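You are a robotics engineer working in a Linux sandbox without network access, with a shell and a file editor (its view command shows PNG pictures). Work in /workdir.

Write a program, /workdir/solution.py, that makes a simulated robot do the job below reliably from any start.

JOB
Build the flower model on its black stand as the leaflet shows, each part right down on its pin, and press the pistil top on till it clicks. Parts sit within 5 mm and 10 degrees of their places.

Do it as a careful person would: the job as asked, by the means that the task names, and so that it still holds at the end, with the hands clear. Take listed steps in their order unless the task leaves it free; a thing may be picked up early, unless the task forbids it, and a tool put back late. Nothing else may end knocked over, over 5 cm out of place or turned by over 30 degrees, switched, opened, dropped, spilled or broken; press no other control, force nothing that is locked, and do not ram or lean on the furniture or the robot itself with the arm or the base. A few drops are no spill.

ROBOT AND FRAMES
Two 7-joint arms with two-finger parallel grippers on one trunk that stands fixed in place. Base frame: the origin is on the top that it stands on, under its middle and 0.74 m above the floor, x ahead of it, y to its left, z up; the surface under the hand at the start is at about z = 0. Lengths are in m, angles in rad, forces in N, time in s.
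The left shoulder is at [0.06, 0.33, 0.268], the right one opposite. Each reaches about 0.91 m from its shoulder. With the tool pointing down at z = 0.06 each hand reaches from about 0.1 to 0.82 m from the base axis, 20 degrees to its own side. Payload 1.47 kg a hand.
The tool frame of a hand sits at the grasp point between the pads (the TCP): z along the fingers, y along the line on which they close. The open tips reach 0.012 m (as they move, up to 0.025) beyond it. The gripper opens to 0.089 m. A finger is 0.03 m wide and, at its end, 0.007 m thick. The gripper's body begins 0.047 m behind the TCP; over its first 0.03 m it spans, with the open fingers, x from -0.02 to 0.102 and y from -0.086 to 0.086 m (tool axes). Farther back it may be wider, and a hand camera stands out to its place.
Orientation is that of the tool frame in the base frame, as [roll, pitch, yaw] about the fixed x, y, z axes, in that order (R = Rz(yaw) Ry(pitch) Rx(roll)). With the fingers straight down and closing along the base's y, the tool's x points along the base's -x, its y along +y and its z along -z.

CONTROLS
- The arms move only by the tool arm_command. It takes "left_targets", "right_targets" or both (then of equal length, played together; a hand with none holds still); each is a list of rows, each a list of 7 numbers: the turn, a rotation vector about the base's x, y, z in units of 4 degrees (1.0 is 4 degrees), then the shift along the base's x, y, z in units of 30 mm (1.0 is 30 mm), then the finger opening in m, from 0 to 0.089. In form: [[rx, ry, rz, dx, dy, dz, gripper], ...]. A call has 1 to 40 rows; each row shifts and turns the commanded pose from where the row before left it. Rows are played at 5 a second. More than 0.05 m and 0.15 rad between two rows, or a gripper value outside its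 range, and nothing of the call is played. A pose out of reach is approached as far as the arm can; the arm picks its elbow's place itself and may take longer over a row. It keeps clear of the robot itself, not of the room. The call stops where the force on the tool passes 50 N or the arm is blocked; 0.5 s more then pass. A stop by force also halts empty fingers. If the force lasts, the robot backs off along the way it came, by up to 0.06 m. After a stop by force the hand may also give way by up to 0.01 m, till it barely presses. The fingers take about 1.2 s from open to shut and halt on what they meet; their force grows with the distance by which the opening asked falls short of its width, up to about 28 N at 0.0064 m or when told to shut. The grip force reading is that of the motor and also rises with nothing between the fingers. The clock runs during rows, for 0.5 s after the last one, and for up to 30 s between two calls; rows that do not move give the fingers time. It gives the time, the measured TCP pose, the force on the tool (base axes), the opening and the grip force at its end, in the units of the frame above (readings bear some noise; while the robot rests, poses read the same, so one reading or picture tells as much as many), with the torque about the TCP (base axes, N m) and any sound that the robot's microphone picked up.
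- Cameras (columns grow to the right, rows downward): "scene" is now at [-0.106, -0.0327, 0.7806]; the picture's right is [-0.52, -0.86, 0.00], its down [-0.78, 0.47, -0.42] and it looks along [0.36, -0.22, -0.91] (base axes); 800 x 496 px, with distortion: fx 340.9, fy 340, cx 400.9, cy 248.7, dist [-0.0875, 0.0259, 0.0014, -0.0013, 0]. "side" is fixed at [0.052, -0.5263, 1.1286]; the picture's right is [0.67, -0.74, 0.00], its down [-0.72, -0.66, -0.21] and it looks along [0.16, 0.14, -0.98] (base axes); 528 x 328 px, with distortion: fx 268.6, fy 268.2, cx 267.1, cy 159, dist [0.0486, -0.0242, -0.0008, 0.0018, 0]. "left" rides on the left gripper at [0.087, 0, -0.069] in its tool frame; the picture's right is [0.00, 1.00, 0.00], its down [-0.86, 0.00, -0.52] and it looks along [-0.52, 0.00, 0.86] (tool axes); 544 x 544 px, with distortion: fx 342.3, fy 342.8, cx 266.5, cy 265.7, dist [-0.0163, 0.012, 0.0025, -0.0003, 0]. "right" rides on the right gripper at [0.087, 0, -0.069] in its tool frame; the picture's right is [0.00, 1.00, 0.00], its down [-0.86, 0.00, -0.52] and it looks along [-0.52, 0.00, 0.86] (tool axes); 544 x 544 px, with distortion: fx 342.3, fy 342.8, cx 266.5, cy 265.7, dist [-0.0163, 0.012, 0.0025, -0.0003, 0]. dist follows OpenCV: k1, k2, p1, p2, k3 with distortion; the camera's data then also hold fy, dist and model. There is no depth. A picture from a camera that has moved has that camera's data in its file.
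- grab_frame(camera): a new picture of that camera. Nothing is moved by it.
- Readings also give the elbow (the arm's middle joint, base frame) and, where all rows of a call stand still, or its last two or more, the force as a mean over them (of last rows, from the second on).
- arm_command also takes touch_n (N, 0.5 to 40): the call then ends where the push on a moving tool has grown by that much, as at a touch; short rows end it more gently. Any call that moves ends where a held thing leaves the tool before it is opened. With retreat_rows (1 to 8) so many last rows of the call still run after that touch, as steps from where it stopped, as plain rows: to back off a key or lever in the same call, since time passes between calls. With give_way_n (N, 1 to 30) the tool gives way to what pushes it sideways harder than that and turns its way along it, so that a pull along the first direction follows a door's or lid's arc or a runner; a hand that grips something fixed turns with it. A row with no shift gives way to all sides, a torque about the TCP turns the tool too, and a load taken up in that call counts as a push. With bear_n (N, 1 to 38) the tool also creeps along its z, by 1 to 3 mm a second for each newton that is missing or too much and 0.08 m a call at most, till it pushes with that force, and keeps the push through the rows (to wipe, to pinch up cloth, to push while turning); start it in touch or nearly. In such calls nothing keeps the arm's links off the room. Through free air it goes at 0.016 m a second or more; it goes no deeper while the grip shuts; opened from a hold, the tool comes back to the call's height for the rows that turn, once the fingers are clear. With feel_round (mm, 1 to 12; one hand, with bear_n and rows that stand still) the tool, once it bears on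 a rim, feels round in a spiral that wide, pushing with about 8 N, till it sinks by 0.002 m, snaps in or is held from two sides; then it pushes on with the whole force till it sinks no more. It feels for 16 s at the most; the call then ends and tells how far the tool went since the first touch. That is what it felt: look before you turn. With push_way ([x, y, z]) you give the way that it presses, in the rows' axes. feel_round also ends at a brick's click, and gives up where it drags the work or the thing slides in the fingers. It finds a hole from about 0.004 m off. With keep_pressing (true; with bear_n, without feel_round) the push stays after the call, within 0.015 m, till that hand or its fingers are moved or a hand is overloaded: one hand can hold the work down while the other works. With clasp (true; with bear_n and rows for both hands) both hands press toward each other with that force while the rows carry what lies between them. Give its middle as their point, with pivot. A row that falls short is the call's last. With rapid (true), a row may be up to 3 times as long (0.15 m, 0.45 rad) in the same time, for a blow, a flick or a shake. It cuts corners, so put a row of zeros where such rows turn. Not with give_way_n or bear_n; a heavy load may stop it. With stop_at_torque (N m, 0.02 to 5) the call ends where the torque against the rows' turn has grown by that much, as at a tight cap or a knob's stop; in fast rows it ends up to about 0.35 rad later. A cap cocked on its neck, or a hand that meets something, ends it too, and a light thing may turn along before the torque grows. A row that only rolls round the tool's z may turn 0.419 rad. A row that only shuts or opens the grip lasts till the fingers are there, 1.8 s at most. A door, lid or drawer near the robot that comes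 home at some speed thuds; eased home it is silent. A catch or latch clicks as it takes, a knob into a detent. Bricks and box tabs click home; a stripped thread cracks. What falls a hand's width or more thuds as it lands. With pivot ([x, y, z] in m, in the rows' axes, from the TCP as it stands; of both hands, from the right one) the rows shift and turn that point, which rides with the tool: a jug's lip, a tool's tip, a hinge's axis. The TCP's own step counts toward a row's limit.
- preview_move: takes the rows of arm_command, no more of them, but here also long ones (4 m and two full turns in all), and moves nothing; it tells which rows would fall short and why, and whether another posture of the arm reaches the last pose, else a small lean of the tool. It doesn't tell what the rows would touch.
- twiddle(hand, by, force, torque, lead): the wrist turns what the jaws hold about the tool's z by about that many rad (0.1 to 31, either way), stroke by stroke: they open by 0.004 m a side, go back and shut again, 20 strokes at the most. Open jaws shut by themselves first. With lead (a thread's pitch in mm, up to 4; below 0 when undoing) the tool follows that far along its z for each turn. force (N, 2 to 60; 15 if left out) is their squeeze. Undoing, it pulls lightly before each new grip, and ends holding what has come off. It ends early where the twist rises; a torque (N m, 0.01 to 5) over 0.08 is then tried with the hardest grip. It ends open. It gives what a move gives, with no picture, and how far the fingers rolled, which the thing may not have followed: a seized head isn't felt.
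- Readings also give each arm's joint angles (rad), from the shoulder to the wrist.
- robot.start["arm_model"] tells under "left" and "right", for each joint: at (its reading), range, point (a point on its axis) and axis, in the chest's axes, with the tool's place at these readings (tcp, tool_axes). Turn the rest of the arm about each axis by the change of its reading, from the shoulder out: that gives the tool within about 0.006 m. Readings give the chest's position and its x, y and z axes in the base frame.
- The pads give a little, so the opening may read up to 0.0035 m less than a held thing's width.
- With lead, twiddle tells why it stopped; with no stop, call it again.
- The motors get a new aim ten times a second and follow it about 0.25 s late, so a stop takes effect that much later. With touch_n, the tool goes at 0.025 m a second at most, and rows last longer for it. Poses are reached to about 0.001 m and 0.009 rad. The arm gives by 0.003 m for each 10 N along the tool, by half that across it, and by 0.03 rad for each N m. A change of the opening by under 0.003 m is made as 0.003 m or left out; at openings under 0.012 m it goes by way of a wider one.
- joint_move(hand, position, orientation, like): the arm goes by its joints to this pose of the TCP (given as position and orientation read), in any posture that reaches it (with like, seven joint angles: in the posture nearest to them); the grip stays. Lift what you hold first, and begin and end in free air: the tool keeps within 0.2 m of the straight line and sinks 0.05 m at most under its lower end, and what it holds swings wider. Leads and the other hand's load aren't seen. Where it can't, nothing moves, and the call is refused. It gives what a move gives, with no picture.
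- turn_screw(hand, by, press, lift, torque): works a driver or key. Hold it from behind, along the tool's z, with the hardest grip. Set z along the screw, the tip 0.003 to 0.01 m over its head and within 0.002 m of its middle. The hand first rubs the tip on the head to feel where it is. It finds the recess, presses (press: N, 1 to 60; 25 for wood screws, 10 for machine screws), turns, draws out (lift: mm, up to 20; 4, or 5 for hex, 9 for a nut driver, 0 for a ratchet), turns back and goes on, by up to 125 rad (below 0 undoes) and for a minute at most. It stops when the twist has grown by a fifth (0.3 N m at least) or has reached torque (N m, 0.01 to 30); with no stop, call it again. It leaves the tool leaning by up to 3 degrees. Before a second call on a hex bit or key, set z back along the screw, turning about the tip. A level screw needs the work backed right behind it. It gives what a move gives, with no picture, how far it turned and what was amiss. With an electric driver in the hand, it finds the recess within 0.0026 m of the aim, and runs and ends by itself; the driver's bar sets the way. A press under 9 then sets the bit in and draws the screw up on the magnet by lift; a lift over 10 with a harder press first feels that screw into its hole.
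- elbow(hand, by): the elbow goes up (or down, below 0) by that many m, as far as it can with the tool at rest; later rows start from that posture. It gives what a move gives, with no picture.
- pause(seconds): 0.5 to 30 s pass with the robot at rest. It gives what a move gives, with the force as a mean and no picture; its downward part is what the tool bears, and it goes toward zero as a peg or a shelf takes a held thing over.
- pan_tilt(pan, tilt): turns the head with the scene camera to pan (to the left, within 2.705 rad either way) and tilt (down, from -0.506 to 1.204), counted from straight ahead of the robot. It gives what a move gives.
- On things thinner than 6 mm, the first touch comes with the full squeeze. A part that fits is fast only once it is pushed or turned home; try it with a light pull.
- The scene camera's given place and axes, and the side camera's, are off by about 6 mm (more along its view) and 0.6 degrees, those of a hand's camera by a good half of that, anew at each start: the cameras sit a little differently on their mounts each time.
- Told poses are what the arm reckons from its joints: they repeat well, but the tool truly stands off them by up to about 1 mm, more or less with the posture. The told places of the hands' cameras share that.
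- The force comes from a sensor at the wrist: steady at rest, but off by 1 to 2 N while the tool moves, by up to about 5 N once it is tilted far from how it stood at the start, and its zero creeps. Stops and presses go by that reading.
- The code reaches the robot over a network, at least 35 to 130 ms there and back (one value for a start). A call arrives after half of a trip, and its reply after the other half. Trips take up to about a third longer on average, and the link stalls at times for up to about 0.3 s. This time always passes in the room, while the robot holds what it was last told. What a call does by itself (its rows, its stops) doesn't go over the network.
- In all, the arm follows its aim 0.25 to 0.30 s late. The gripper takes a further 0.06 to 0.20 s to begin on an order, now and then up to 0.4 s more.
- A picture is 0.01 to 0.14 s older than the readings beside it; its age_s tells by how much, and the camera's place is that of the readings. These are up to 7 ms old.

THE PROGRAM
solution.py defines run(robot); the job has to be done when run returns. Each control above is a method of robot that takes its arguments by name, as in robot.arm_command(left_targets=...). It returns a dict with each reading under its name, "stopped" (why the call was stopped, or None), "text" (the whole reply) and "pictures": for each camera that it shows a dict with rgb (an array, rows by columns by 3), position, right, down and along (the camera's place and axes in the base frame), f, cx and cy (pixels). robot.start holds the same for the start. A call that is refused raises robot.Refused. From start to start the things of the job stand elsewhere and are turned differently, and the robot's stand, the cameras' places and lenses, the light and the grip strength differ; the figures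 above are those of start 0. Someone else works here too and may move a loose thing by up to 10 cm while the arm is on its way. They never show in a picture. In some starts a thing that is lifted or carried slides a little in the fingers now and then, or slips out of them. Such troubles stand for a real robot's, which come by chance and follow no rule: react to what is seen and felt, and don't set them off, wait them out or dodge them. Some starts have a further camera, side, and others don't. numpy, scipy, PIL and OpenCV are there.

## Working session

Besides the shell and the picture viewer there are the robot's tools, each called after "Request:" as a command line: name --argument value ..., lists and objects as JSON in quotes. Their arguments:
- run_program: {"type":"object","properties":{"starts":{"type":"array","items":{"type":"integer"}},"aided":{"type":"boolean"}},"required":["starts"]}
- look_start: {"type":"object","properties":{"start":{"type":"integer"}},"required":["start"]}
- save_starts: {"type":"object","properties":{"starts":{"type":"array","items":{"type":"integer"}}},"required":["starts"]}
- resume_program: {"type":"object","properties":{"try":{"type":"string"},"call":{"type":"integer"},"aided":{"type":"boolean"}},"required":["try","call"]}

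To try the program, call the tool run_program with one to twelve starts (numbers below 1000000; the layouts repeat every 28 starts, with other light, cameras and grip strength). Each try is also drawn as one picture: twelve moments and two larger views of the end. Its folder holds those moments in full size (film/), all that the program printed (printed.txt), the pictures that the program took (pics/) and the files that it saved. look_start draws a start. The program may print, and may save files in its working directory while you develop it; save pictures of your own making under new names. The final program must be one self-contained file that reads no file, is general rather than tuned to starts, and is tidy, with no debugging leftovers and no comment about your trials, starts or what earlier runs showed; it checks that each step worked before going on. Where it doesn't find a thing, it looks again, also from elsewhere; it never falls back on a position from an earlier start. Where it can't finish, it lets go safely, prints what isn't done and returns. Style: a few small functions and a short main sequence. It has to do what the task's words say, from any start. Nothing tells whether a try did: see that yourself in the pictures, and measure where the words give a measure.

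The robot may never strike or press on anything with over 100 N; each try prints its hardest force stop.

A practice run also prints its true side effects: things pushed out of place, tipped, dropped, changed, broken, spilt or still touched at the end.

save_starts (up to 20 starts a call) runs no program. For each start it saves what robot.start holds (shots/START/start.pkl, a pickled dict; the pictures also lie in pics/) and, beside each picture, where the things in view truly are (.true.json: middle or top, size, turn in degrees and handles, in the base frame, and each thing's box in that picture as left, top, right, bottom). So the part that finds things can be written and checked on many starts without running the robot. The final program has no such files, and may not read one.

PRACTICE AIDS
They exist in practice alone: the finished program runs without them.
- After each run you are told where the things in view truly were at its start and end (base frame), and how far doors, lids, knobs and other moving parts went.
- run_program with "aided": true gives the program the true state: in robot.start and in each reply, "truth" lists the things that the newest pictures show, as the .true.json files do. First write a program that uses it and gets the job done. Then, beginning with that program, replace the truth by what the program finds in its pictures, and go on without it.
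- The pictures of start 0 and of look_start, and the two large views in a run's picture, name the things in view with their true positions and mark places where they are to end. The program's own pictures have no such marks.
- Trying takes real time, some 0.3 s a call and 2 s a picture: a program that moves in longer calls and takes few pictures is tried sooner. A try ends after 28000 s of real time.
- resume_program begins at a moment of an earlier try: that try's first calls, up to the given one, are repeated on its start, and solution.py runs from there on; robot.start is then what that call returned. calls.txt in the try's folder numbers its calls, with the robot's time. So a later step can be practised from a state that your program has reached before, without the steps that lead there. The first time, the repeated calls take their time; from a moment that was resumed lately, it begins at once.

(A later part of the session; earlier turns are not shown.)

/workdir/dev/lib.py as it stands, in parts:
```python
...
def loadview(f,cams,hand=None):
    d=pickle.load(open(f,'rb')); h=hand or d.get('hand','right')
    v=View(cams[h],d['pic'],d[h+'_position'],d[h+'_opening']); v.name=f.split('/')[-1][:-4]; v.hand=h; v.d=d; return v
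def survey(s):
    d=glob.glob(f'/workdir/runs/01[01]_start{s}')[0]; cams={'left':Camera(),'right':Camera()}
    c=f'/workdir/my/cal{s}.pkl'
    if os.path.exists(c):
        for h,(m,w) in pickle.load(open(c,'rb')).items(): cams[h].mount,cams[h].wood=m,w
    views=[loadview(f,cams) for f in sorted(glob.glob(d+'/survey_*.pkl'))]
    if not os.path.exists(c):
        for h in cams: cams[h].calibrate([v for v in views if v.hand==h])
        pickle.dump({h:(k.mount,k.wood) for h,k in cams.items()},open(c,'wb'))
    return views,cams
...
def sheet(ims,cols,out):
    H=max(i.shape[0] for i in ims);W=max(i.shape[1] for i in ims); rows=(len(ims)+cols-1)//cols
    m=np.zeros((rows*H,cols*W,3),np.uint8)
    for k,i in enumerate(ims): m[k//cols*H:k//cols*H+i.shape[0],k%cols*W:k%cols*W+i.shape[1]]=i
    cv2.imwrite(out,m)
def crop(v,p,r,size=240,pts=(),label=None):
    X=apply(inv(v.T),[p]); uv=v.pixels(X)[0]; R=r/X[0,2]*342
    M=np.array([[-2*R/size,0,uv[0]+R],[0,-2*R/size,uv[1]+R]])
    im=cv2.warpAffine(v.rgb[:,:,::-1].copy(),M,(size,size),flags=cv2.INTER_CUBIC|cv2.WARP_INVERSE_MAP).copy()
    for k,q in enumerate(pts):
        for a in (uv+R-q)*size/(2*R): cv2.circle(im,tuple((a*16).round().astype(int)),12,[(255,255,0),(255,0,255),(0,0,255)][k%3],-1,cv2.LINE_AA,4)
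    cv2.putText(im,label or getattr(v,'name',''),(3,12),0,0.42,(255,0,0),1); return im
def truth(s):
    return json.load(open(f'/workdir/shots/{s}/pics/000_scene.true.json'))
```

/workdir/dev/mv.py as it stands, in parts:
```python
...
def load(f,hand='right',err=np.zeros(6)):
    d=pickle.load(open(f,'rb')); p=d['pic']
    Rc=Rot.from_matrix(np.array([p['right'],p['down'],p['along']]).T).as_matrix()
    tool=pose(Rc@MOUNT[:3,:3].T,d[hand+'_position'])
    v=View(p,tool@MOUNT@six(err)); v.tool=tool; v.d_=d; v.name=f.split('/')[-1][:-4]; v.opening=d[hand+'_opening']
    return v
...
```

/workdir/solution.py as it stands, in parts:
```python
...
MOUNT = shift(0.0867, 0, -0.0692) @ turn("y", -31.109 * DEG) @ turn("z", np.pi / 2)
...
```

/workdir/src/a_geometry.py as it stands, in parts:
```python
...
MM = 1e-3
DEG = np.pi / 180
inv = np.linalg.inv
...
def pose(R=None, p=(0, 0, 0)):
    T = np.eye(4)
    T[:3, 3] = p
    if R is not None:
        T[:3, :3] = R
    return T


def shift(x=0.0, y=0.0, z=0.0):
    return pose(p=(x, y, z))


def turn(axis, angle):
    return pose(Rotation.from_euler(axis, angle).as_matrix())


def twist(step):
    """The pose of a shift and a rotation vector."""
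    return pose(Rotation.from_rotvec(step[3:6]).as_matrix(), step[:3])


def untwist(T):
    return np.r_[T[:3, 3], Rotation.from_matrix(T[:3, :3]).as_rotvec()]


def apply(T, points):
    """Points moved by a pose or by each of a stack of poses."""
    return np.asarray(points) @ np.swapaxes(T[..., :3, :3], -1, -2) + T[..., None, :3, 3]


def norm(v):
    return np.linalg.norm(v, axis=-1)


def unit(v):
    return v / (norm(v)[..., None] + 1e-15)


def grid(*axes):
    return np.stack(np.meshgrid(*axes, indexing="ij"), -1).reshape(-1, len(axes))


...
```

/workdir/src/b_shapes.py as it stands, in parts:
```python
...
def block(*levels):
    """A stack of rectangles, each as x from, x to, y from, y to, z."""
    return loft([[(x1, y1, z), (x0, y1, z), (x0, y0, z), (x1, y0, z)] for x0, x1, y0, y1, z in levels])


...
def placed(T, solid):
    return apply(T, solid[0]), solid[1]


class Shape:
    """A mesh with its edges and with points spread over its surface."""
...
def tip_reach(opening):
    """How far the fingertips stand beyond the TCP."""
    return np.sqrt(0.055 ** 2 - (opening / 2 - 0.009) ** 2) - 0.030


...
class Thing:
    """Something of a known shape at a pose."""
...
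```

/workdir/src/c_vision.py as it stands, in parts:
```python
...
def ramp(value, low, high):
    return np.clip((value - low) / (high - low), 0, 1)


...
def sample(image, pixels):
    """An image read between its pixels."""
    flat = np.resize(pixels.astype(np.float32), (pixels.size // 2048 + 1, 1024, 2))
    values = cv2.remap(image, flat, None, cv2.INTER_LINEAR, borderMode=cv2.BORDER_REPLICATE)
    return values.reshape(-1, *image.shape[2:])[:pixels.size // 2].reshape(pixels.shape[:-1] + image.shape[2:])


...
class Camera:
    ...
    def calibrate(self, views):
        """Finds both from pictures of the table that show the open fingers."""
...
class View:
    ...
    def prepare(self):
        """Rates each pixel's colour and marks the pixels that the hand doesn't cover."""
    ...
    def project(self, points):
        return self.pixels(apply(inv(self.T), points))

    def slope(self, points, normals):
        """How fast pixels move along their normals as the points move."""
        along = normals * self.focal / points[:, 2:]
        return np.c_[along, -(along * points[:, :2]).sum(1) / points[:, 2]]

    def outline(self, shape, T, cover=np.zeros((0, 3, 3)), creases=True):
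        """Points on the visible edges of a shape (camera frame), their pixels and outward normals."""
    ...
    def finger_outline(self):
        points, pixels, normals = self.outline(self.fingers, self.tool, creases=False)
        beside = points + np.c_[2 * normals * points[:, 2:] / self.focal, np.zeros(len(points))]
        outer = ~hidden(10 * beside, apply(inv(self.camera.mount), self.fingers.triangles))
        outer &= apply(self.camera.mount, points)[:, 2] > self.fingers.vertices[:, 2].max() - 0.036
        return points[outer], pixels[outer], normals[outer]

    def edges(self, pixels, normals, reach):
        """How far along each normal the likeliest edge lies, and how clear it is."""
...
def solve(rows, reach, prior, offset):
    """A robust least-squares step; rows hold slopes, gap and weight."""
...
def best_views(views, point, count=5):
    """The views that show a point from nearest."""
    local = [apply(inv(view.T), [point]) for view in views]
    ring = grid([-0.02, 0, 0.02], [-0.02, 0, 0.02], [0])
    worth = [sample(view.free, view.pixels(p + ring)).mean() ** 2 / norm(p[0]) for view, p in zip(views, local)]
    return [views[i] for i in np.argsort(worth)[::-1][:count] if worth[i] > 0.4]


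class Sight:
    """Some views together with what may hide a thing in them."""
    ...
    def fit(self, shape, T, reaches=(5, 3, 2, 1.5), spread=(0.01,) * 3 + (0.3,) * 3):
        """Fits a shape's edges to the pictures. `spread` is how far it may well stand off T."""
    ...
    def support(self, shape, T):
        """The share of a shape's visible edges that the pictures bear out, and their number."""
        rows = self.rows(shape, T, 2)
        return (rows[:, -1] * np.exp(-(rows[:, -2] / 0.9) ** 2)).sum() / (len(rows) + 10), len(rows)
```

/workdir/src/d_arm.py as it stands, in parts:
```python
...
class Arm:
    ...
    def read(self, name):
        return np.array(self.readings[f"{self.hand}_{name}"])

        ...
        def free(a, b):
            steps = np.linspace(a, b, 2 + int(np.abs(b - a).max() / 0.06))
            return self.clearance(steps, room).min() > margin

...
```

```bash
cd /workdir; cat > src/c_wsearch.py <<'E'


# ---------------------------------------------------------------- finding things

COLOURS = {"leaf": ["green"], "sepal": ["green"], "cup": ["green"], "pistil": ["green"], "core": ["pale"],
           "stamen": ["yellow", "pale"], "petal": ["pink", "pale"]}
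FLAT = (0.01, 0.01, 0.0005, 0.002, 0.002, 0.2)
BOARD_TOP = 0.010


def colour_field(views, points, colours, known=()):
    """How well the pictures agree that points have one of the colours: from -1 (not) to 1."""
    total, count = np.zeros(len(points), np.float32), np.full(len(points), 0.3, np.float32)
    for view in views:
        taken = np.zeros(view.free.shape, np.uint8)
        for thing in known:
            pixels = view.project(thing.points).round().astype(int)
            pixels = pixels[((pixels >= 0) & (pixels < taken.shape[::-1])).all(1)]
            taken[pixels[:, 1], pixels[:, 0]] = 1
        weight = view.free * (1 - cv2.dilate(taken, np.ones((5, 5), np.uint8)))
        rating = 2 * np.max([view.colours[name] for name in colours], axis=0) - 1
        values = sample(np.dstack([rating * weight, weight]), view.project(points))
        total += values[:, 0]
        count += values[:, 1]
    return total / count


def disc(radius, step):
    """A filter that answers to a disc which stands out from its surroundings."""
    steps = np.arange(-int(1.3 * radius / step), int(1.3 * radius / step) + 1) * step
    r = np.hypot(*np.meshgrid(steps, steps)) / radius
    inside, around = r < 1, (r > 1) & (r < 1.3)
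    return inside / inside.sum() - around / around.sum()


def find_stand(views):
    xs, ys = np.arange(0.0, 0.66, 0.004), np.arange(-0.75, 0.45, 0.004)
    score = sum(cv2.filter2D(colour_field(views, grid(xs, ys, [z]), colours).reshape(len(xs), -1), -1, disc(r, 0.004))
                for z, r, colours in ((0.072, 0.071, ["green"]), (0.018, 0.1, ["green", "dark"])))
    spot, shape = grid(xs, ys, [0])[score.argmax()], SHAPES["stand"]
    sight = Sight(best_views(views, spot + (0, 0, 0.07), 4))
    T = max((sight.fit(shape, pose(p=spot) @ turn("z", yaw * DEG), (5, 3, 2), FLAT) for yaw in range(0, 72, 9)),
            key=lambda T: sight.support(shape, T))
    sight = Sight(best_views(views, spot, 8), [Thing("stand", T @ shift(z=-0.002) @ turn("z", 0))])
    pins = Shape([placed(seat, FLAT_PIN) for seat in SEATS["leaf"]])
    T = max((T @ turn("z", yaw * DEG) for yaw in range(0, 360, 72)), key=lambda T: sight.support(pins, T))
    return Thing("stand", Sight(sight.views).fit(shape, T, (2, 1.5), FLAT))


def attitudes(kind):
    """Rotations that cover all ways in which a part may lie."""
    if kind in BLADED:
        k = np.arange(110)
        tilts = np.c_[k * 2.39996, np.arccos(1 - k / 54.5)]
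    else:
        tilts = np.c_[np.zeros(7), np.array([0, 70, 80, 90, 98, 110, 180]) * DEG]
    angles = [(about, tilt, yaw) for about, tilt in tilts for yaw in np.arange(0, 360, 15 if tilt or kind in BLADED else 360) * DEG]
    return Rotation.from_euler("zyz", angles).as_matrix()


def guesses(kind, views, spot, known, count):
    """The resting poses near a spot that cover most of a part's colours in the pictures."""
    shape, step, random = SHAPES[kind], 0.002, np.random.default_rng(0)
    axes = [spot[i] + np.arange(-shape.radius - 0.025, shape.radius + 0.025, step) for i in (0, 1)]
    axes.append(np.arange(0, 0.02 + 2 * shape.radius, step))
    size, corner = np.array([len(axis) for axis in axes]), np.array([axis[0] for axis in axes]) - step / 2
    field = colour_field(views, grid(*axes), COLOURS[kind], known)
    looks = unit(np.array([view.T[:3, 3] for view in views]) - spot)

    def rate(R, centres, samples, offsets=np.zeros((1, 3))):
        across = np.swapaxes(R, 1, 2).astype(np.float32)
        points = (shape.samples[:samples] - shape.centre).astype(np.float32) @ across + centres[:, None] - corner
        shown = np.maximum(shape.sample_normals[:samples] @ across @ looks.T, 0).mean(-1)
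        strides = np.array([size[1] * size[2], size[2], 1])
        cells = np.clip((points / step).astype(int), 0, size - 1) @ strides
        return np.array([(field.take(cells + (offset / step).round().astype(int) @ strides, mode="clip")
                          * shown).mean(1) for offset in offsets]) * shape.area

    def resting(R):
        return -((shape.vertices - shape.centre) @ R[:, 2].T).min(0)

    R = attitudes(kind)
    centres = np.c_[np.tile(spot[:2], (len(R), 1)), resting(R)]
    offsets = grid(np.arange(-4, 5) * 0.004, np.arange(-4, 5) * 0.004, [0, BOARD_TOP])
    scores = rate(R, centres, 70, offsets)
    centres, scores = centres + offsets[scores.argmax(0)], scores.max(0)
    marks = (shape.samples[:20] if kind in BLADED else shape.samples[:20] * (0, 0, 1)) - shape.centre
    marks = marks @ np.swapaxes(R, 1, 2) + centres[:, None]
    found = []
    while len(found) < count and scores.max() > 0:
        i = scores.argmax()
        scores[norm(marks - marks[i]).mean(1) < 0.22 * shape.radius] = -1
        best, centre = R[i], centres[i]
        for scale in (1, 0.7, 0.4):
            steps = random.normal(0, scale, (120, 6)) * (np.arange(120) > 0)[:, None]
            turns = Rotation.from_rotvec(0.1 * steps[:, 3:]).as_matrix() @ best
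            places = centre + 0.002 * steps[:, :3]
            places[:, 2] = np.clip(places[:, 2], resting(turns), resting(turns) + BOARD_TOP)
            k = rate(turns, places, 300)[0].argmax()
            best, centre = turns[k], places[k]
        found.append(pose(best, centre) @ pose(p=-shape.centre))
    return found


def rating(thing, sight, known):
    """How well a thing's edges, colours and height agree with the pictures, from 0 to 1."""
    colour = colour_field(sight.views, apply(thing.T, thing.shape.samples), COLOURS[thing.kind], known).mean()
    lowest = thing.points[:, 2].min()
    return (sight.support(thing.shape, thing.T) * ramp(colour, -0.6, 0.2)
            * ramp(lowest, -0.008, -0.002) * ramp(lowest, 0.03, 0.013))


def find_part(kind, views, spot, known, count=8):
    """The best fit of a part near a spot, and its rating."""
    near = [thing for thing in known if norm(thing.centre - spot) < thing.shape.radius + 0.12]
    sight = Sight(best_views(views, spot), near)
    fits = [Thing(kind, sight.fit(SHAPES[kind], T)) for T in guesses(kind, sight.views, spot, near, count)]
    return max(((thing, rating(thing, sight, near)) for thing in fits), key=lambda pair: pair[1], default=(None, 0))
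E
python - <<'E'
s=open('/workdir/src/c_vision.py').read()
s=s.replace('''bear out, and their number."""''','''bear out."""''').replace("/ (len(rows) + 10), len(rows)","/ (len(rows) + 10)")
open('/workdir/src/c_vision.py','w').write(s)
E
cat >> dev/lib.py <<'E'
def show(thing,views,others=(),n=3,size=200,label=None,r=None):
    s=Sight(best_views(views,thing.centre,n),others)
    return [crop(v,thing.centre,r or thing.shape.radius*1.15+0.005,size,[v.outline(thing.shape,thing.T,c)[1]],label) for v,c in zip(s.views,s.covers)]
def tilt(T): return np.degrees(np.arccos(np.clip(T[2,2],-1,1)))
def yaw(T): return np.degrees(np.arctan2(T[1,0]-T[0,1],T[0,0]+T[1,1]))
E
cat > dev/t4.py <<'E'
from lib import *
ims=[]
for s in range(14):
    views,cams=survey(s); t=time.time()
    st=find_stand(views)
    tr=[t for t in truth(s)['things'] if 'stand' in t['name']]
    print(s,st.T[:3,3]/MM,round(yaw(st.T)-90,2),[(t['centre'],t['yaw']) for t in tr],round(Sight(best_views(views,st.centre)).support(st.shape,st.T),2),round(time.time()-t,1))
    ims+=show(st,views,n=1,size=300)
    pickle.dump(st.T,open(f'my/stand{s}.pkl','wb'))
sheet(ims,5,'my/a.png')
E
python dev/t4.py
```

```text
Traceback (most recent call last):
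  File "/workdir/dev/t4.py", line 5, in <module>
    st=find_stand(views)
  File "/workdir/src/c_wsearch.py", line 42, in find_stand
    T = max((sight.fit(shape, pose(p=spot) @ turn("z", yaw * DEG), (5, 3, 2), FLAT) for yaw in range(0, 72, 9)),
  File "/workdir/src/c_wsearch.py", line 42, in <genexpr>
    T = max((sight.fit(shape, pose(p=spot) @ turn("z", yaw * DEG), (5, 3, 2), FLAT) for yaw in range(0, 72, 9)),
             ~~~~~~~~~^^^^^^^^^^^^^^^^^^^^^^^^^^^^^^^^^^^^^^^^^^^^^^^^^^^^^^^^^^^^^
  File "/workdir/src/c_vision.py", line 208, in fit
    step = solve(self.rows(shape, T, reach), reach, prior, offset)
                 ~~~~~~~~~^^^^^^^^^^^^^^^^^
  File "/workdir/src/c_vision.py", line 198, in rows
    points, pixels, normals = view.outline(shape, T, cover)
                              ~~~~~~~~~~~~^^^^^^^^^^^^^^^^^
  File "/workdir/src/c_vision.py", line 143, in outline
    seen[seen] = ~hidden(beside[seen], np.vstack([vertices[shape.faces], cover]))
                                       ~~~~~~~~~^^^^^^^^^^^^^^^^^^^^^^^^^^^^^^^^
ValueError: all the input arrays must have same number of dimensions, but the array at index 0 has 3 dimension(s) and the array at index 1 has 2 dimension(s)
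```

View /workdir/my/a.png

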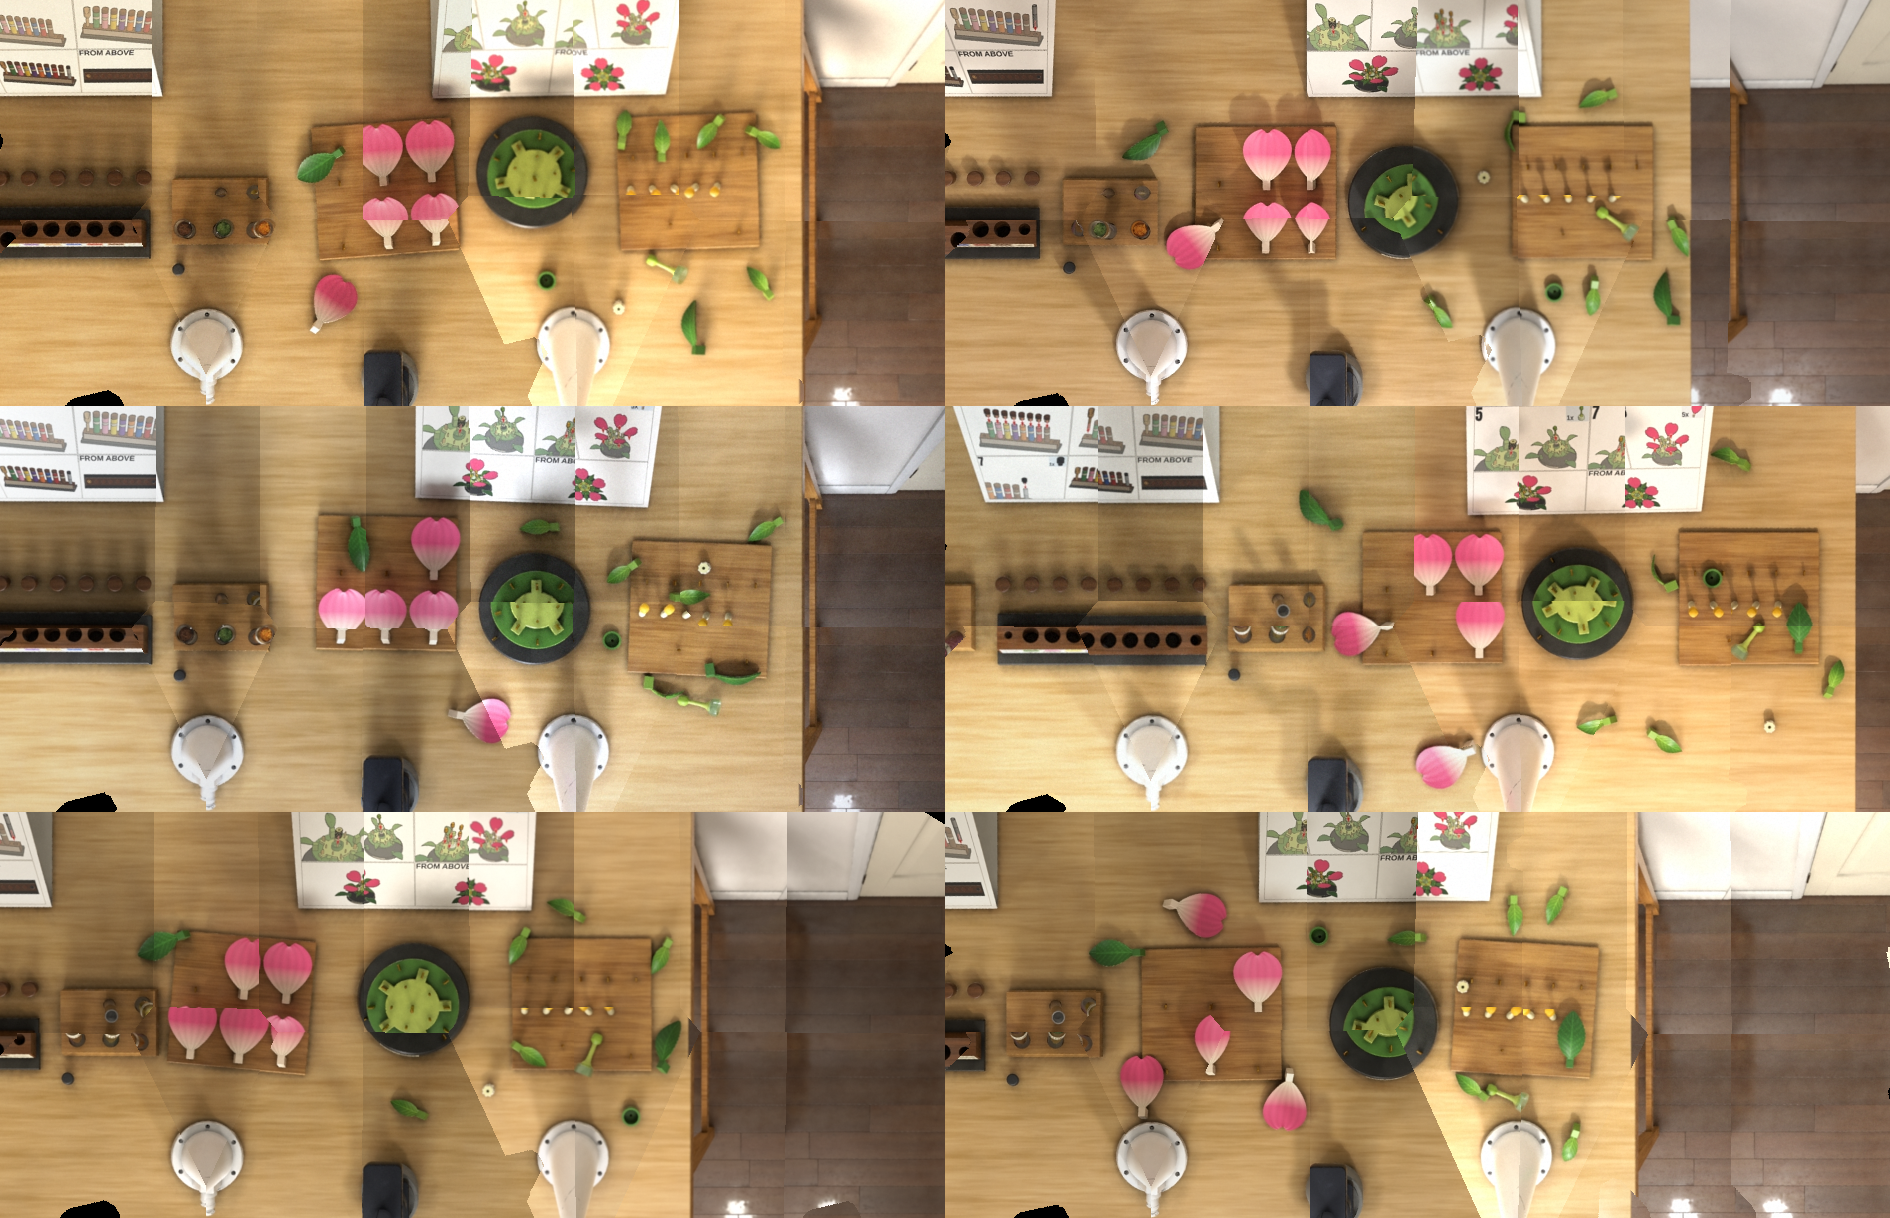

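```bash
cd /workdir; sed -i 's/v\.hand=h/v.side=h/; s/if v\.hand==h/if v.side==h/' dev/lib.py; python dev/t4.py
```

```text
0 [ 369.69 -257.46   -0.28] 82.23 [([0.367, -0.257, 0.058], 82.0)] 0.37 0.9
1 [ 318.02 -124.16    0.3 ] -91.2 [([0.318, -0.122, 0.058], -91.0)] 0.48 0.8
2 [ 315.81 -260.95   -0.61] -90.05 [([0.315, -0.26, 0.058], -90.0)] 0.47 0.8
3 [ 325.93 -437.07   -0.  ] -189.04 [([0.325, -0.435, 0.058], 171.0)] 0.52 1.0
4 [343.84 -43.78  -0.1 ] -107.28 [([0.343, -0.042, 0.058], -107.0)] 0.46 0.9
5 [301.45 -90.38   3.12] -88.13 [([0.302, -0.089, 0.058], -88.0)] 0.37 0.9
6 [ 308.96 -393.6    -0.2 ] -84.62 [([0.308, -0.392, 0.058], -85.0)] 0.47 0.9
7 [ 333.72 -254.99   -2.4 ] -164.78 [([0.333, -0.254, 0.058], -165.0)] 0.45 0.8
8 [ 219.71 -108.42   -0.94] -184.93 [([0.22, -0.106, 0.058], 175.0)] 0.45 0.9
9 [ 348.82 -192.31    0.11] 5.23 [([0.347, -0.191, 0.058], 5.0)] 0.45 0.9
10 [246.29  11.97  -0.6 ] -94.38 [([0.246, 0.013, 0.058], -94.0)] 0.51 1.1
11 [ 337.47 -226.26    0.62] 89.1 [([0.337, -0.226, 0.058], 89.0)] 0.46 0.9
12 [317.29  48.54   0.08] -178.36 [([0.318, 0.051, 0.058], -178.0)] 0.42 0.9
13 [315.39  38.61  -0.14] -90.11 [([0.315, 0.04, 0.058], -90.0)] 0.49 1.0
```

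```bash
cd /workdir; cat > dev/t5.py <<'E'
from lib import *
shape=SHAPES['stand']; out=[]
for s in range(14):
    views,cams=survey(s); T=pickle.load(open(f'my/stand{s}.pkl','rb'))
    tr=[t for t in truth(s)['things'] if 'stand' in t['name']][0]
    T=pose(turn('z',np.radians(yaw(T)))[:3,:3],[*tr['centre'][:2],0]); T0=T.copy()
    m0={h:c.mount.copy() for h,c in cams.items()}
    vs=best_views(views,T[:3,3],10); H=['left','right']; tot=np.zeros(12)
    for reach in (4,3,2,2,1.5,1.5):
        rows=[]
        for v in vs:
            p,px,n=v.outline(shape,T,v.hand); g,w=v.edges(px,n,reach); sl=v.slope(p,n); sw=sl@v.T[:3,:3].T
            J=np.zeros((len(g),12)); J[:,:6]=np.c_[sw,np.cross(apply(v.T,p)-T[:3,3],sw)]
            k=6+3*H.index(v.side); J[:,k:k+3]=-np.cross(p-(0,0,0.11),sl)
            rows.append(np.c_[J,g,w*0.02])
        st=solve(np.vstack(rows),reach,np.diag(1/np.array([.0004,.0004,.0004,.001,.001,.01]+[.01]*6)**2),tot); tot+=st
        T=pose(p=T[:3,3])@twist(st[:6])@pose(p=-T[:3,3])@T
        for k,h in enumerate(H): cams[h].mount=cams[h].mount@shift(z=.11)@twist(np.r_[0,0,0,st[6+3*k:9+3*k]])@shift(z=-.11)
    for v in views: v.prepare()
    print(s,tot[:3]/MM,tot[6:9]/DEG,tot[9:]/DEG,[sum(v.side==h for v in vs) for h in H],round(Sight(best_views(views,T[:3,3])).support(shape,T),2)); out.append(tot)
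print(np.median(out,0)[6:]/DEG,np.std(out,0)[6:]/DEG)
E
python dev/t5.py
```

```text
0 [ 0.09 -0.02  0.02] [-0.38  0.12  0.4 ] [-0.38  0.27  0.11] [2, 4] 0.44
1 [ 0.02 -0.09  0.03] [-0.4  -0.2  -0.04] [-0.24  0.01  0.02] [4, 2] 0.55
2 [-0.02 -0.07  0.02] [-0.59  0.13 -0.09] [-0.27  0.02  0.04] [3, 4] 0.56
3 [ 0.05 -0.12  0.08] [-0.03 -0.07 -0.04] [-0.45 -0.03 -0.05] [1, 6] 0.55
4 [-0.01 -0.09  0.02] [-0.48  0.08 -0.24] [-0.2  -0.12 -0.01] [6, 1] 0.49
5 [-0.03 -0.02  0.06] [-0.43 -0.32 -0.06] [-0.5  -0.16  0.  ] [5, 3] 0.58
6 [ 0.09 -0.02  0.03] [-0.37 -0.06  0.03] [-0.27  0.01  0.13] [2, 6] 0.53
7 [ 0.01 -0.02  0.  ] [-0.31 -0.12 -0.07] [-0.38  0.06  0.04] [3, 4] 0.53
8 [ 0.01 -0.1   0.02] [-0.42 -0.03 -0.02] [-0.33 -0.08 -0.  ] [4, 3] 0.49
9 [ 0.08 -0.09  0.04] [-0.62  0.12 -0.11] [-0.3   0.1   0.06] [3, 4] 0.47
10 [ 0.05 -0.08  0.05] [-0.24 -0.    0.  ] [-0.22  0.1  -0.15] [6, 2] 0.55
11 [ 0.01  0.02 -0.01] [-0.18 -0.18 -0.  ] [-0.16  0.09  0.06] [3, 4] 0.5
12 [-0.09 -0.06  0.05] [-0.49 -0.24  0.  ] [-0.29  0.09  0.15] [6, 2] 0.48
13 [0.05 0.02 0.04] [-0.28 -0.02 -0.06] [-0.43 -0.1   0.03] [6, 2] 0.53
[-0.39 -0.05 -0.04 -0.3   0.01  0.03] [0.15 0.14 0.13 0.1  0.11 0.07]
```

```bash
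cd /workdir; cat > dev/t6.py <<'E'
import lib
from lib import *
def mk(splay,ribs=0,padx=0):
  def gripper(opening):
    layers = [(14.6+padx, 0, 2.08, -38, -1.05, 1.8), (15.9, 2.08, 7, -41, 0, 2.3), (7.7, 7, 14, -45, -6.55, 4.6)]
    finger = [block((-x, x, y0, y1+(ribs if y1==14 else 0), z0), (-x, x, y0, y1, z1 - bevel), (bevel - x, x - bevel, y0, y1, z1)) for x, y0, y1, z0, z1, bevel in layers]
    links = block((-16, 16, -2, 55, -75), (-16, 16, 1, 30, -38))
    sides = [turn("z", side) @ shift(0, opening / 2, tip_reach(opening))@turn('x',splay*DEG) for side in (0, np.pi)]
    return (Shape([placed(T, solid) for solid in finger for T in sides], 0.02),
            Shape([placed(T, links) for T in sides] + [block((-22, 30, -53, 53, -60), (-22, 30, -53, 53, -46))], 0.02))
  return gripper
for a in ((0,0),(0.2,0),(-0.2,0),(0,0.3)):
    lib.gripper=mk(*a); E=[];R=[]
    for s in (1,3,6,8,12):
        views,cams=survey(s)
        for h,c in cams.items():
            vs=[v for v in views if v.side==h]; c.calibrate(vs); E.append(untwist(inv(MOUNT)@c.mount))
            for v in vs:
                p,px,n=v.finger_outline(); g,w=v.edges(px,n,1.5); k=(sample(v.rgb,px+4*n)[:,0]>110)&(w>.5); R+=list(g[k]-np.median(g[k]) if k.any() else [])
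    e=np.mean(E,0); print(a,e[:3]/MM,e[3:]/DEG,np.median(np.abs(R)).round(3))
E
python dev/t6.py
```

```text
(0, 0) [-0.88  1.91 -0.71] [ 0.34  0.19 -0.16] 0.147
(0.2, 0) [-0.88  1.39 -0.59] [ 0.08  0.18 -0.16] 0.155
(-0.2, 0) [-0.84  2.43 -0.82] [ 0.6   0.17 -0.16] 0.142
(0, 0.3) [-0.86  1.1  -0.48] [-0.13  0.17 -0.16] 0.136
```

```bash
cd /workdir; python - <<'E'
s=open('src/b_shapes.py').read()
a=s.index("    layers = [(14.6"); b=s.index("    links = block")
s=s[:a]+'''    finger = [block((-14.6, 14.6, 0, 2.08, -38), (-14.6, 14.6, 0, 2.08, -2.85), (-12.8, 12.8, 0, 2.08, -1.05)),
              block((-15.9, 15.9, 2.08, 7, -41), (-15.9, 15.9, 2.08, 7, -2.3), (-13.6, 13.6, 2.08, 7, 0)),
              block((-7.7, 7.7, 7, 14.21, -45), (-7.7, 7.7, 7, 14, -11.15), (-3.1, 3.1, 7, 14, -6.55))]
'''+s[b:]
open('src/b_shapes.py','w').write(s)
E
rm my/cal*.pkl; python dev/t4.py; python dev/t5.py | tail -1
```

```text
0 [ 369.03 -256.77    0.07] 82.19 [([0.367, -0.257, 0.058], 82.0)] 0.42 1.0
1 [ 317.37 -122.74    0.64] -91.14 [([0.318, -0.122, 0.058], -91.0)] 0.52 0.9
2 [ 314.49 -260.14    0.65] -90.01 [([0.315, -0.26, 0.058], -90.0)] 0.54 1.0
3 [ 325.37 -435.61    0.81] -188.99 [([0.325, -0.435, 0.058], 171.0)] 0.6 1.0
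4 [342.58 -42.49   0.05] -107.1 [([0.343, -0.042, 0.058], -107.0)] 0.51 1.0
5 [301.47 -88.65   0.77] -88.12 [([0.302, -0.089, 0.058], -88.0)] 0.46 1.0
6 [ 308.64 -391.62    0.24] -84.87 [([0.308, -0.392, 0.058], -85.0)] 0.54 1.0
7 [ 333.5  -254.23   -1.12] -164.82 [([0.333, -0.254, 0.058], -165.0)] 0.49 1.0
8 [ 219.84 -106.66    0.13] -184.7 [([0.22, -0.106, 0.058], 175.0)] 0.51 1.0
9 [ 347.44 -191.9     0.53] 5.36 [([0.347, -0.191, 0.058], 5.0)] 0.43 1.0
10 [246.23  13.15   0.87] -94.21 [([0.246, 0.013, 0.058], -94.0)] 0.56 1.0
11 [ 336.86 -224.94    0.62] 89.25 [([0.337, -0.226, 0.058], 89.0)] 0.51 0.8
12 [317.01  50.1    0.3 ] -178.2 [([0.318, 0.051, 0.058], -178.0)] 0.48 0.9
13 [314.95  40.26   0.45] -90.05 [([0.315, 0.04, 0.058], -90.0)] 0.55 1.0
[-0.12 -0.06 -0.04 -0.03  0.02  0.05] [0.13 0.12 0.13 0.1  0.11 0.06]
```

```bash
cd /workdir; cat >> src/c_wsearch.py <<'E'


def find_parts(views, known, wanted, area=((-0.04, 0.64), (-1.0, 0.65))):
    """Finds as many as it can of the wanted parts (a list of kinds), the clearest first."""
    xs, ys = (np.arange(*ends, 0.004) for ends in area)
    found, wanted = [], list(wanted)
    for colour, kinds, heights in (("pink", ["petal"], (0.02, 0.062)), ("yellow", ["stamen"], (0.008, 0.07)),
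                                   ("green", ["leaf", "sepal", "pistil", "cup"], (0.01, 0.045)),
                                   ("pale", ["core"], (0.016, 0.036))):
        if not set(kinds) & set(wanted):
            continue
        zs = np.arange(*heights, 0.006)
        field = colour_field(views, grid(xs, ys, zs), [colour], known + found).reshape(len(xs), len(ys), -1)
        seen = cv2.GaussianBlur(ramp(field.max(2), -0.2, 0.5), (0, 0), 1.0)
        size = SHAPES[kinds[0]].radius / 0.004
        lure = (cv2.filter2D(seen, -1, disc(0.011, 0.004)) if colour in ("pale", "yellow")
                else cv2.GaussianBlur(seen, (0, 0), size / 6)).ravel()
        spots = grid(xs, ys, [0.02])
        for thing in known + found:
            if thing.kind == "stand":
                lure[norm(spots[:, :2] - thing.T[:2, 3]) < 0.09] = 0
        offers = []
        while lure.max() > 0.3 and len(offers) < 25:
            spot = spots[lure.argmax()]
            lure[norm(spots - spot) < 0.02] = 0
            taken = known + found + [thing for thing, worth in offers if worth > 0.4]
            t = time.time()
            res = [find_part(kind, views, spot, taken) for kind in kinds if kind in wanted]
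            thing, worth = max(res, key=lambda pair: pair[1])
            print(colour, spot[:2], [round(r[1], 2) for r in res], round(time.time() - t, 1))
            offers.append((thing, worth))
            if worth > 0.4:
                lure[cKDTree(thing.points[:, :2]).query(spots[:, :2], distance_upper_bound=0.01)[0] < 1] = 0
                if all(sum(t.kind == k and w > 0.4 for t, w in offers) >= wanted.count(k) for k in kinds): break
        for thing, worth in sorted(offers, key=lambda pair: -pair[1]):
            if worth > 0.25 and thing.kind in wanted:
                thing.worth = worth
                found.append(thing)
                wanted.remove(thing.kind)
    return found
E
cat > dev/t6.py <<'E'
from lib import *
import lib; lib.time=time
ims=[]
for s in map(int,sys.argv[1:]):
    views,cams=survey(s); t=time.time()
    st=Thing('stand',pickle.load(open(f'my/stand{s}.pkl','rb')))
    found=find_parts(views,[st],[k for k,v in SEATS.items() for _ in v])
    print(s,len(found),round(time.time()-t,1))
    pickle.dump([(t.kind,t.T) for t in found],open(f'my/parts{s}.pkl','wb'))
    for t in found: ims+=show(t,views,[st]+[o for o in found if o is not t],n=2,size=180,label=f'{s} {t.kind} {t.worth:.2f} {tilt(t.T):.0f}')
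sheet(ims,10,'my/a.png')
E
python dev/t6.py 1
```

```text
pink [0.42 0.12] [np.float64(0.16)] 0.7
pink [0.3  0.12] [np.float64(0.21)] 0.7
pink [0.42 0.05] [np.float64(0.17)] 0.8
pink [0.42 0.1 ] [np.float64(0.18)] 0.6
pink [0.3  0.04] [np.float64(0.2)] 0.8
pink [0.42 0.07] [np.float64(0.18)] 1.0
pink [0.24 0.27] [np.float64(0.54)] 0.8
pink [0.42 0.03] [np.float64(0.19)] 0.9
pink [0.3 0.1] [np.float64(0.21)] 1.0
pink [0.3  0.06] [np.float64(0.2)] 1.1
pink [0.41 0.14] [np.float64(0.27)] 0.7
pink [0.3  0.08] [np.float64(0.19)] 0.9
pink [0.3  0.14] [np.float64(0.28)] 0.8
pink [0.3  0.02] [np.float64(0.27)] 0.9
pink [0.4  0.02] [np.float64(0.25)] 0.8
pink [0.43 0.14] [np.float64(0.21)] 0.6
pink [0.32 0.14] [np.float64(0.2)] 0.7
pink [0.44 0.12] [np.float64(0.16)] 0.6
pink [0.4  0.09] [np.float64(0.16)] 0.9
pink [0.4  0.12] [np.float64(0.24)] 0.7
pink [0.32 0.04] [np.float64(0.2)] 0.9
pink [0.32 0.12] [np.float64(0.2)] 0.7
pink [0.4  0.06] [np.float64(0.24)] 0.9
pink [0.28 0.13] [np.float64(0.2)] 0.7
pink [0.44 0.1 ] [np.float64(0.14)] 0.6
yellow [ 0.32 -0.42] [np.float64(0.48)] 0.1
yellow [ 0.32 -0.38] [np.float64(0.54)] 0.1
yellow [ 0.32 -0.46] [np.float64(0.45)] 0.1
yellow [ 0.32 -0.5 ] [np.float64(0.44)] 0.2
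yellow [ 0.32 -0.34] [np.float64(0.52)] 0.2
green [ 0.16 -0.59] [np.float64(0.54), np.float64(0.24), np.float64(0.18), np.float64(0.24)] 1.9
green [0.41 0.34] [np.float64(0.73), np.float64(0.35), np.float64(0.25), np.float64(0.28)] 1.8
green [ 0.5  -0.47] [np.float64(0.22), np.float64(0.49), np.float64(0.19), np.float64(0.23)] 1.4
green [ 0.16 -0.39] [np.float64(0.2), np.float64(0.29), np.float64(0.32), np.float64(0.52)] 1.4
green [ 0.54 -0.27] [np.float64(0.32), np.float64(0.47), np.float64(0.27), np.float64(0.37)] 1.3
green [ 0.11 -0.19] [np.float64(0.23), np.float64(0.65), np.float64(0.23), np.float64(0.3)] 2.2
green [ 0.14 -0.46] [np.float64(0.21), np.float64(0.56), np.float64(0.19), np.float64(0.31)] 1.7
green [ 0.25 -0.62] [np.float64(0.14), np.float64(0.51), np.float64(0.18), np.float64(0.34)] 1.9
green [ 0.46 -0.33] [np.float64(0.14), np.float64(0.35), np.float64(0.16), np.float64(0.29)] 2.0
green [ 0.27 -0.52] [np.float64(0.2), np.float64(0.21), np.float64(0.43), np.float64(0.26)] 2.7
pale [0.2  0.48] [np.float64(0.62)] 0.3
1 19 41.8
```

View /workdir/my/a.png

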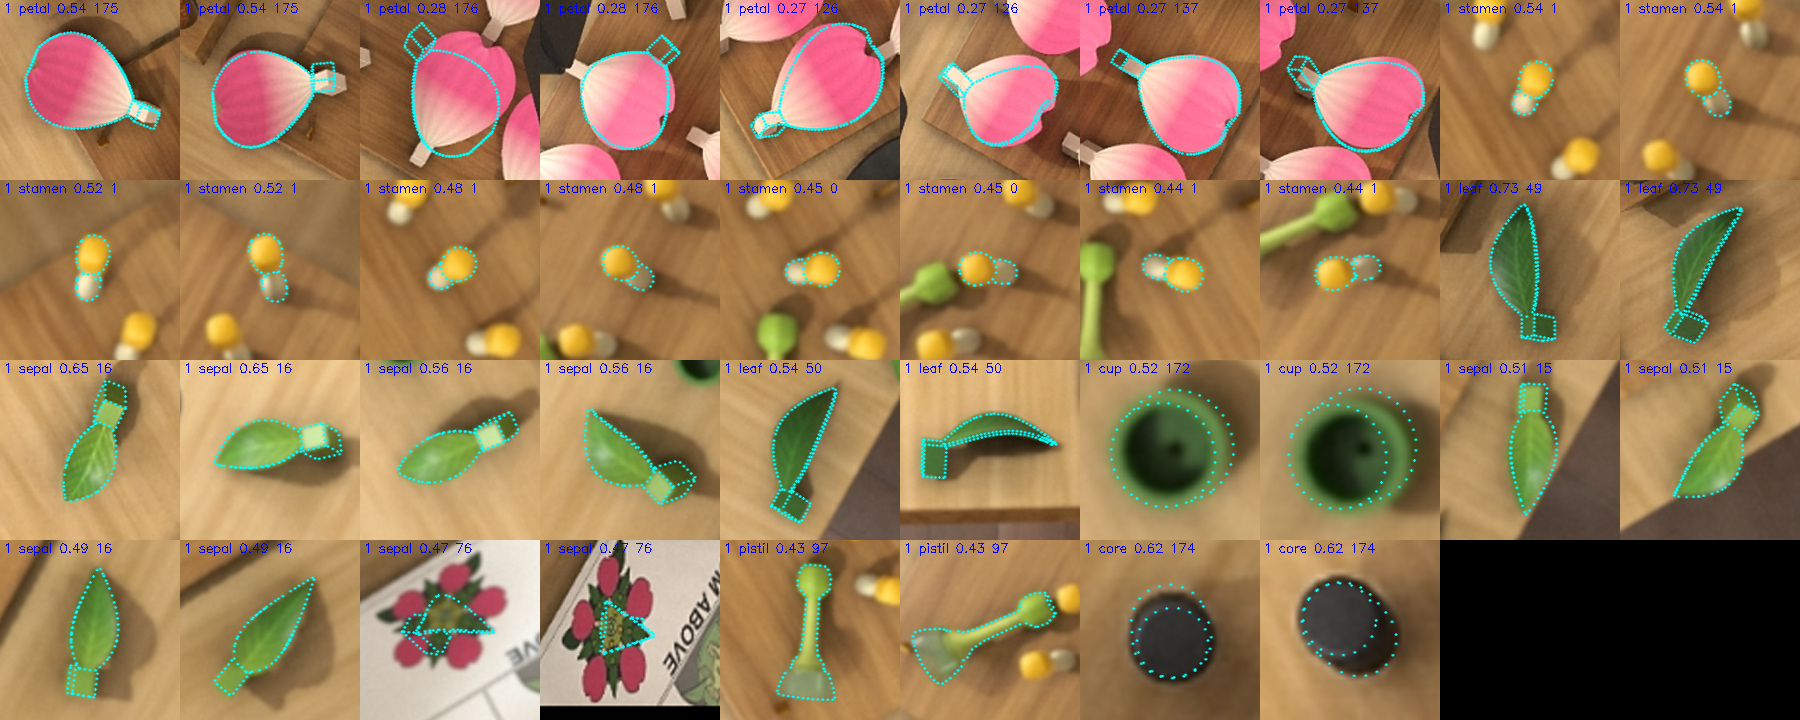

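```bash
cd /workdir; cat > dev/t7.py <<'E'
from lib import *
ims=[]
for s,i in ((1,8),(1,13),(0,5),(10,9),(12,8),(5,10)):
    views,cams=survey(s); v=views[i]; c=v.colours
    m=np.dstack([c['pale'],np.maximum(c['green'],c['yellow']),np.maximum(c['pink'],c['yellow'])])*255+c['dark'][...,None]*70
    ims+=[v.rgb[:440,:,::-1],np.clip(m*(0.3+0.7*v.free[...,None]),0,255).astype(np.uint8)[:440]]
sheet(ims,4,'my/a.png')
E
python dev/t7.py
```

```text
(no output)
```

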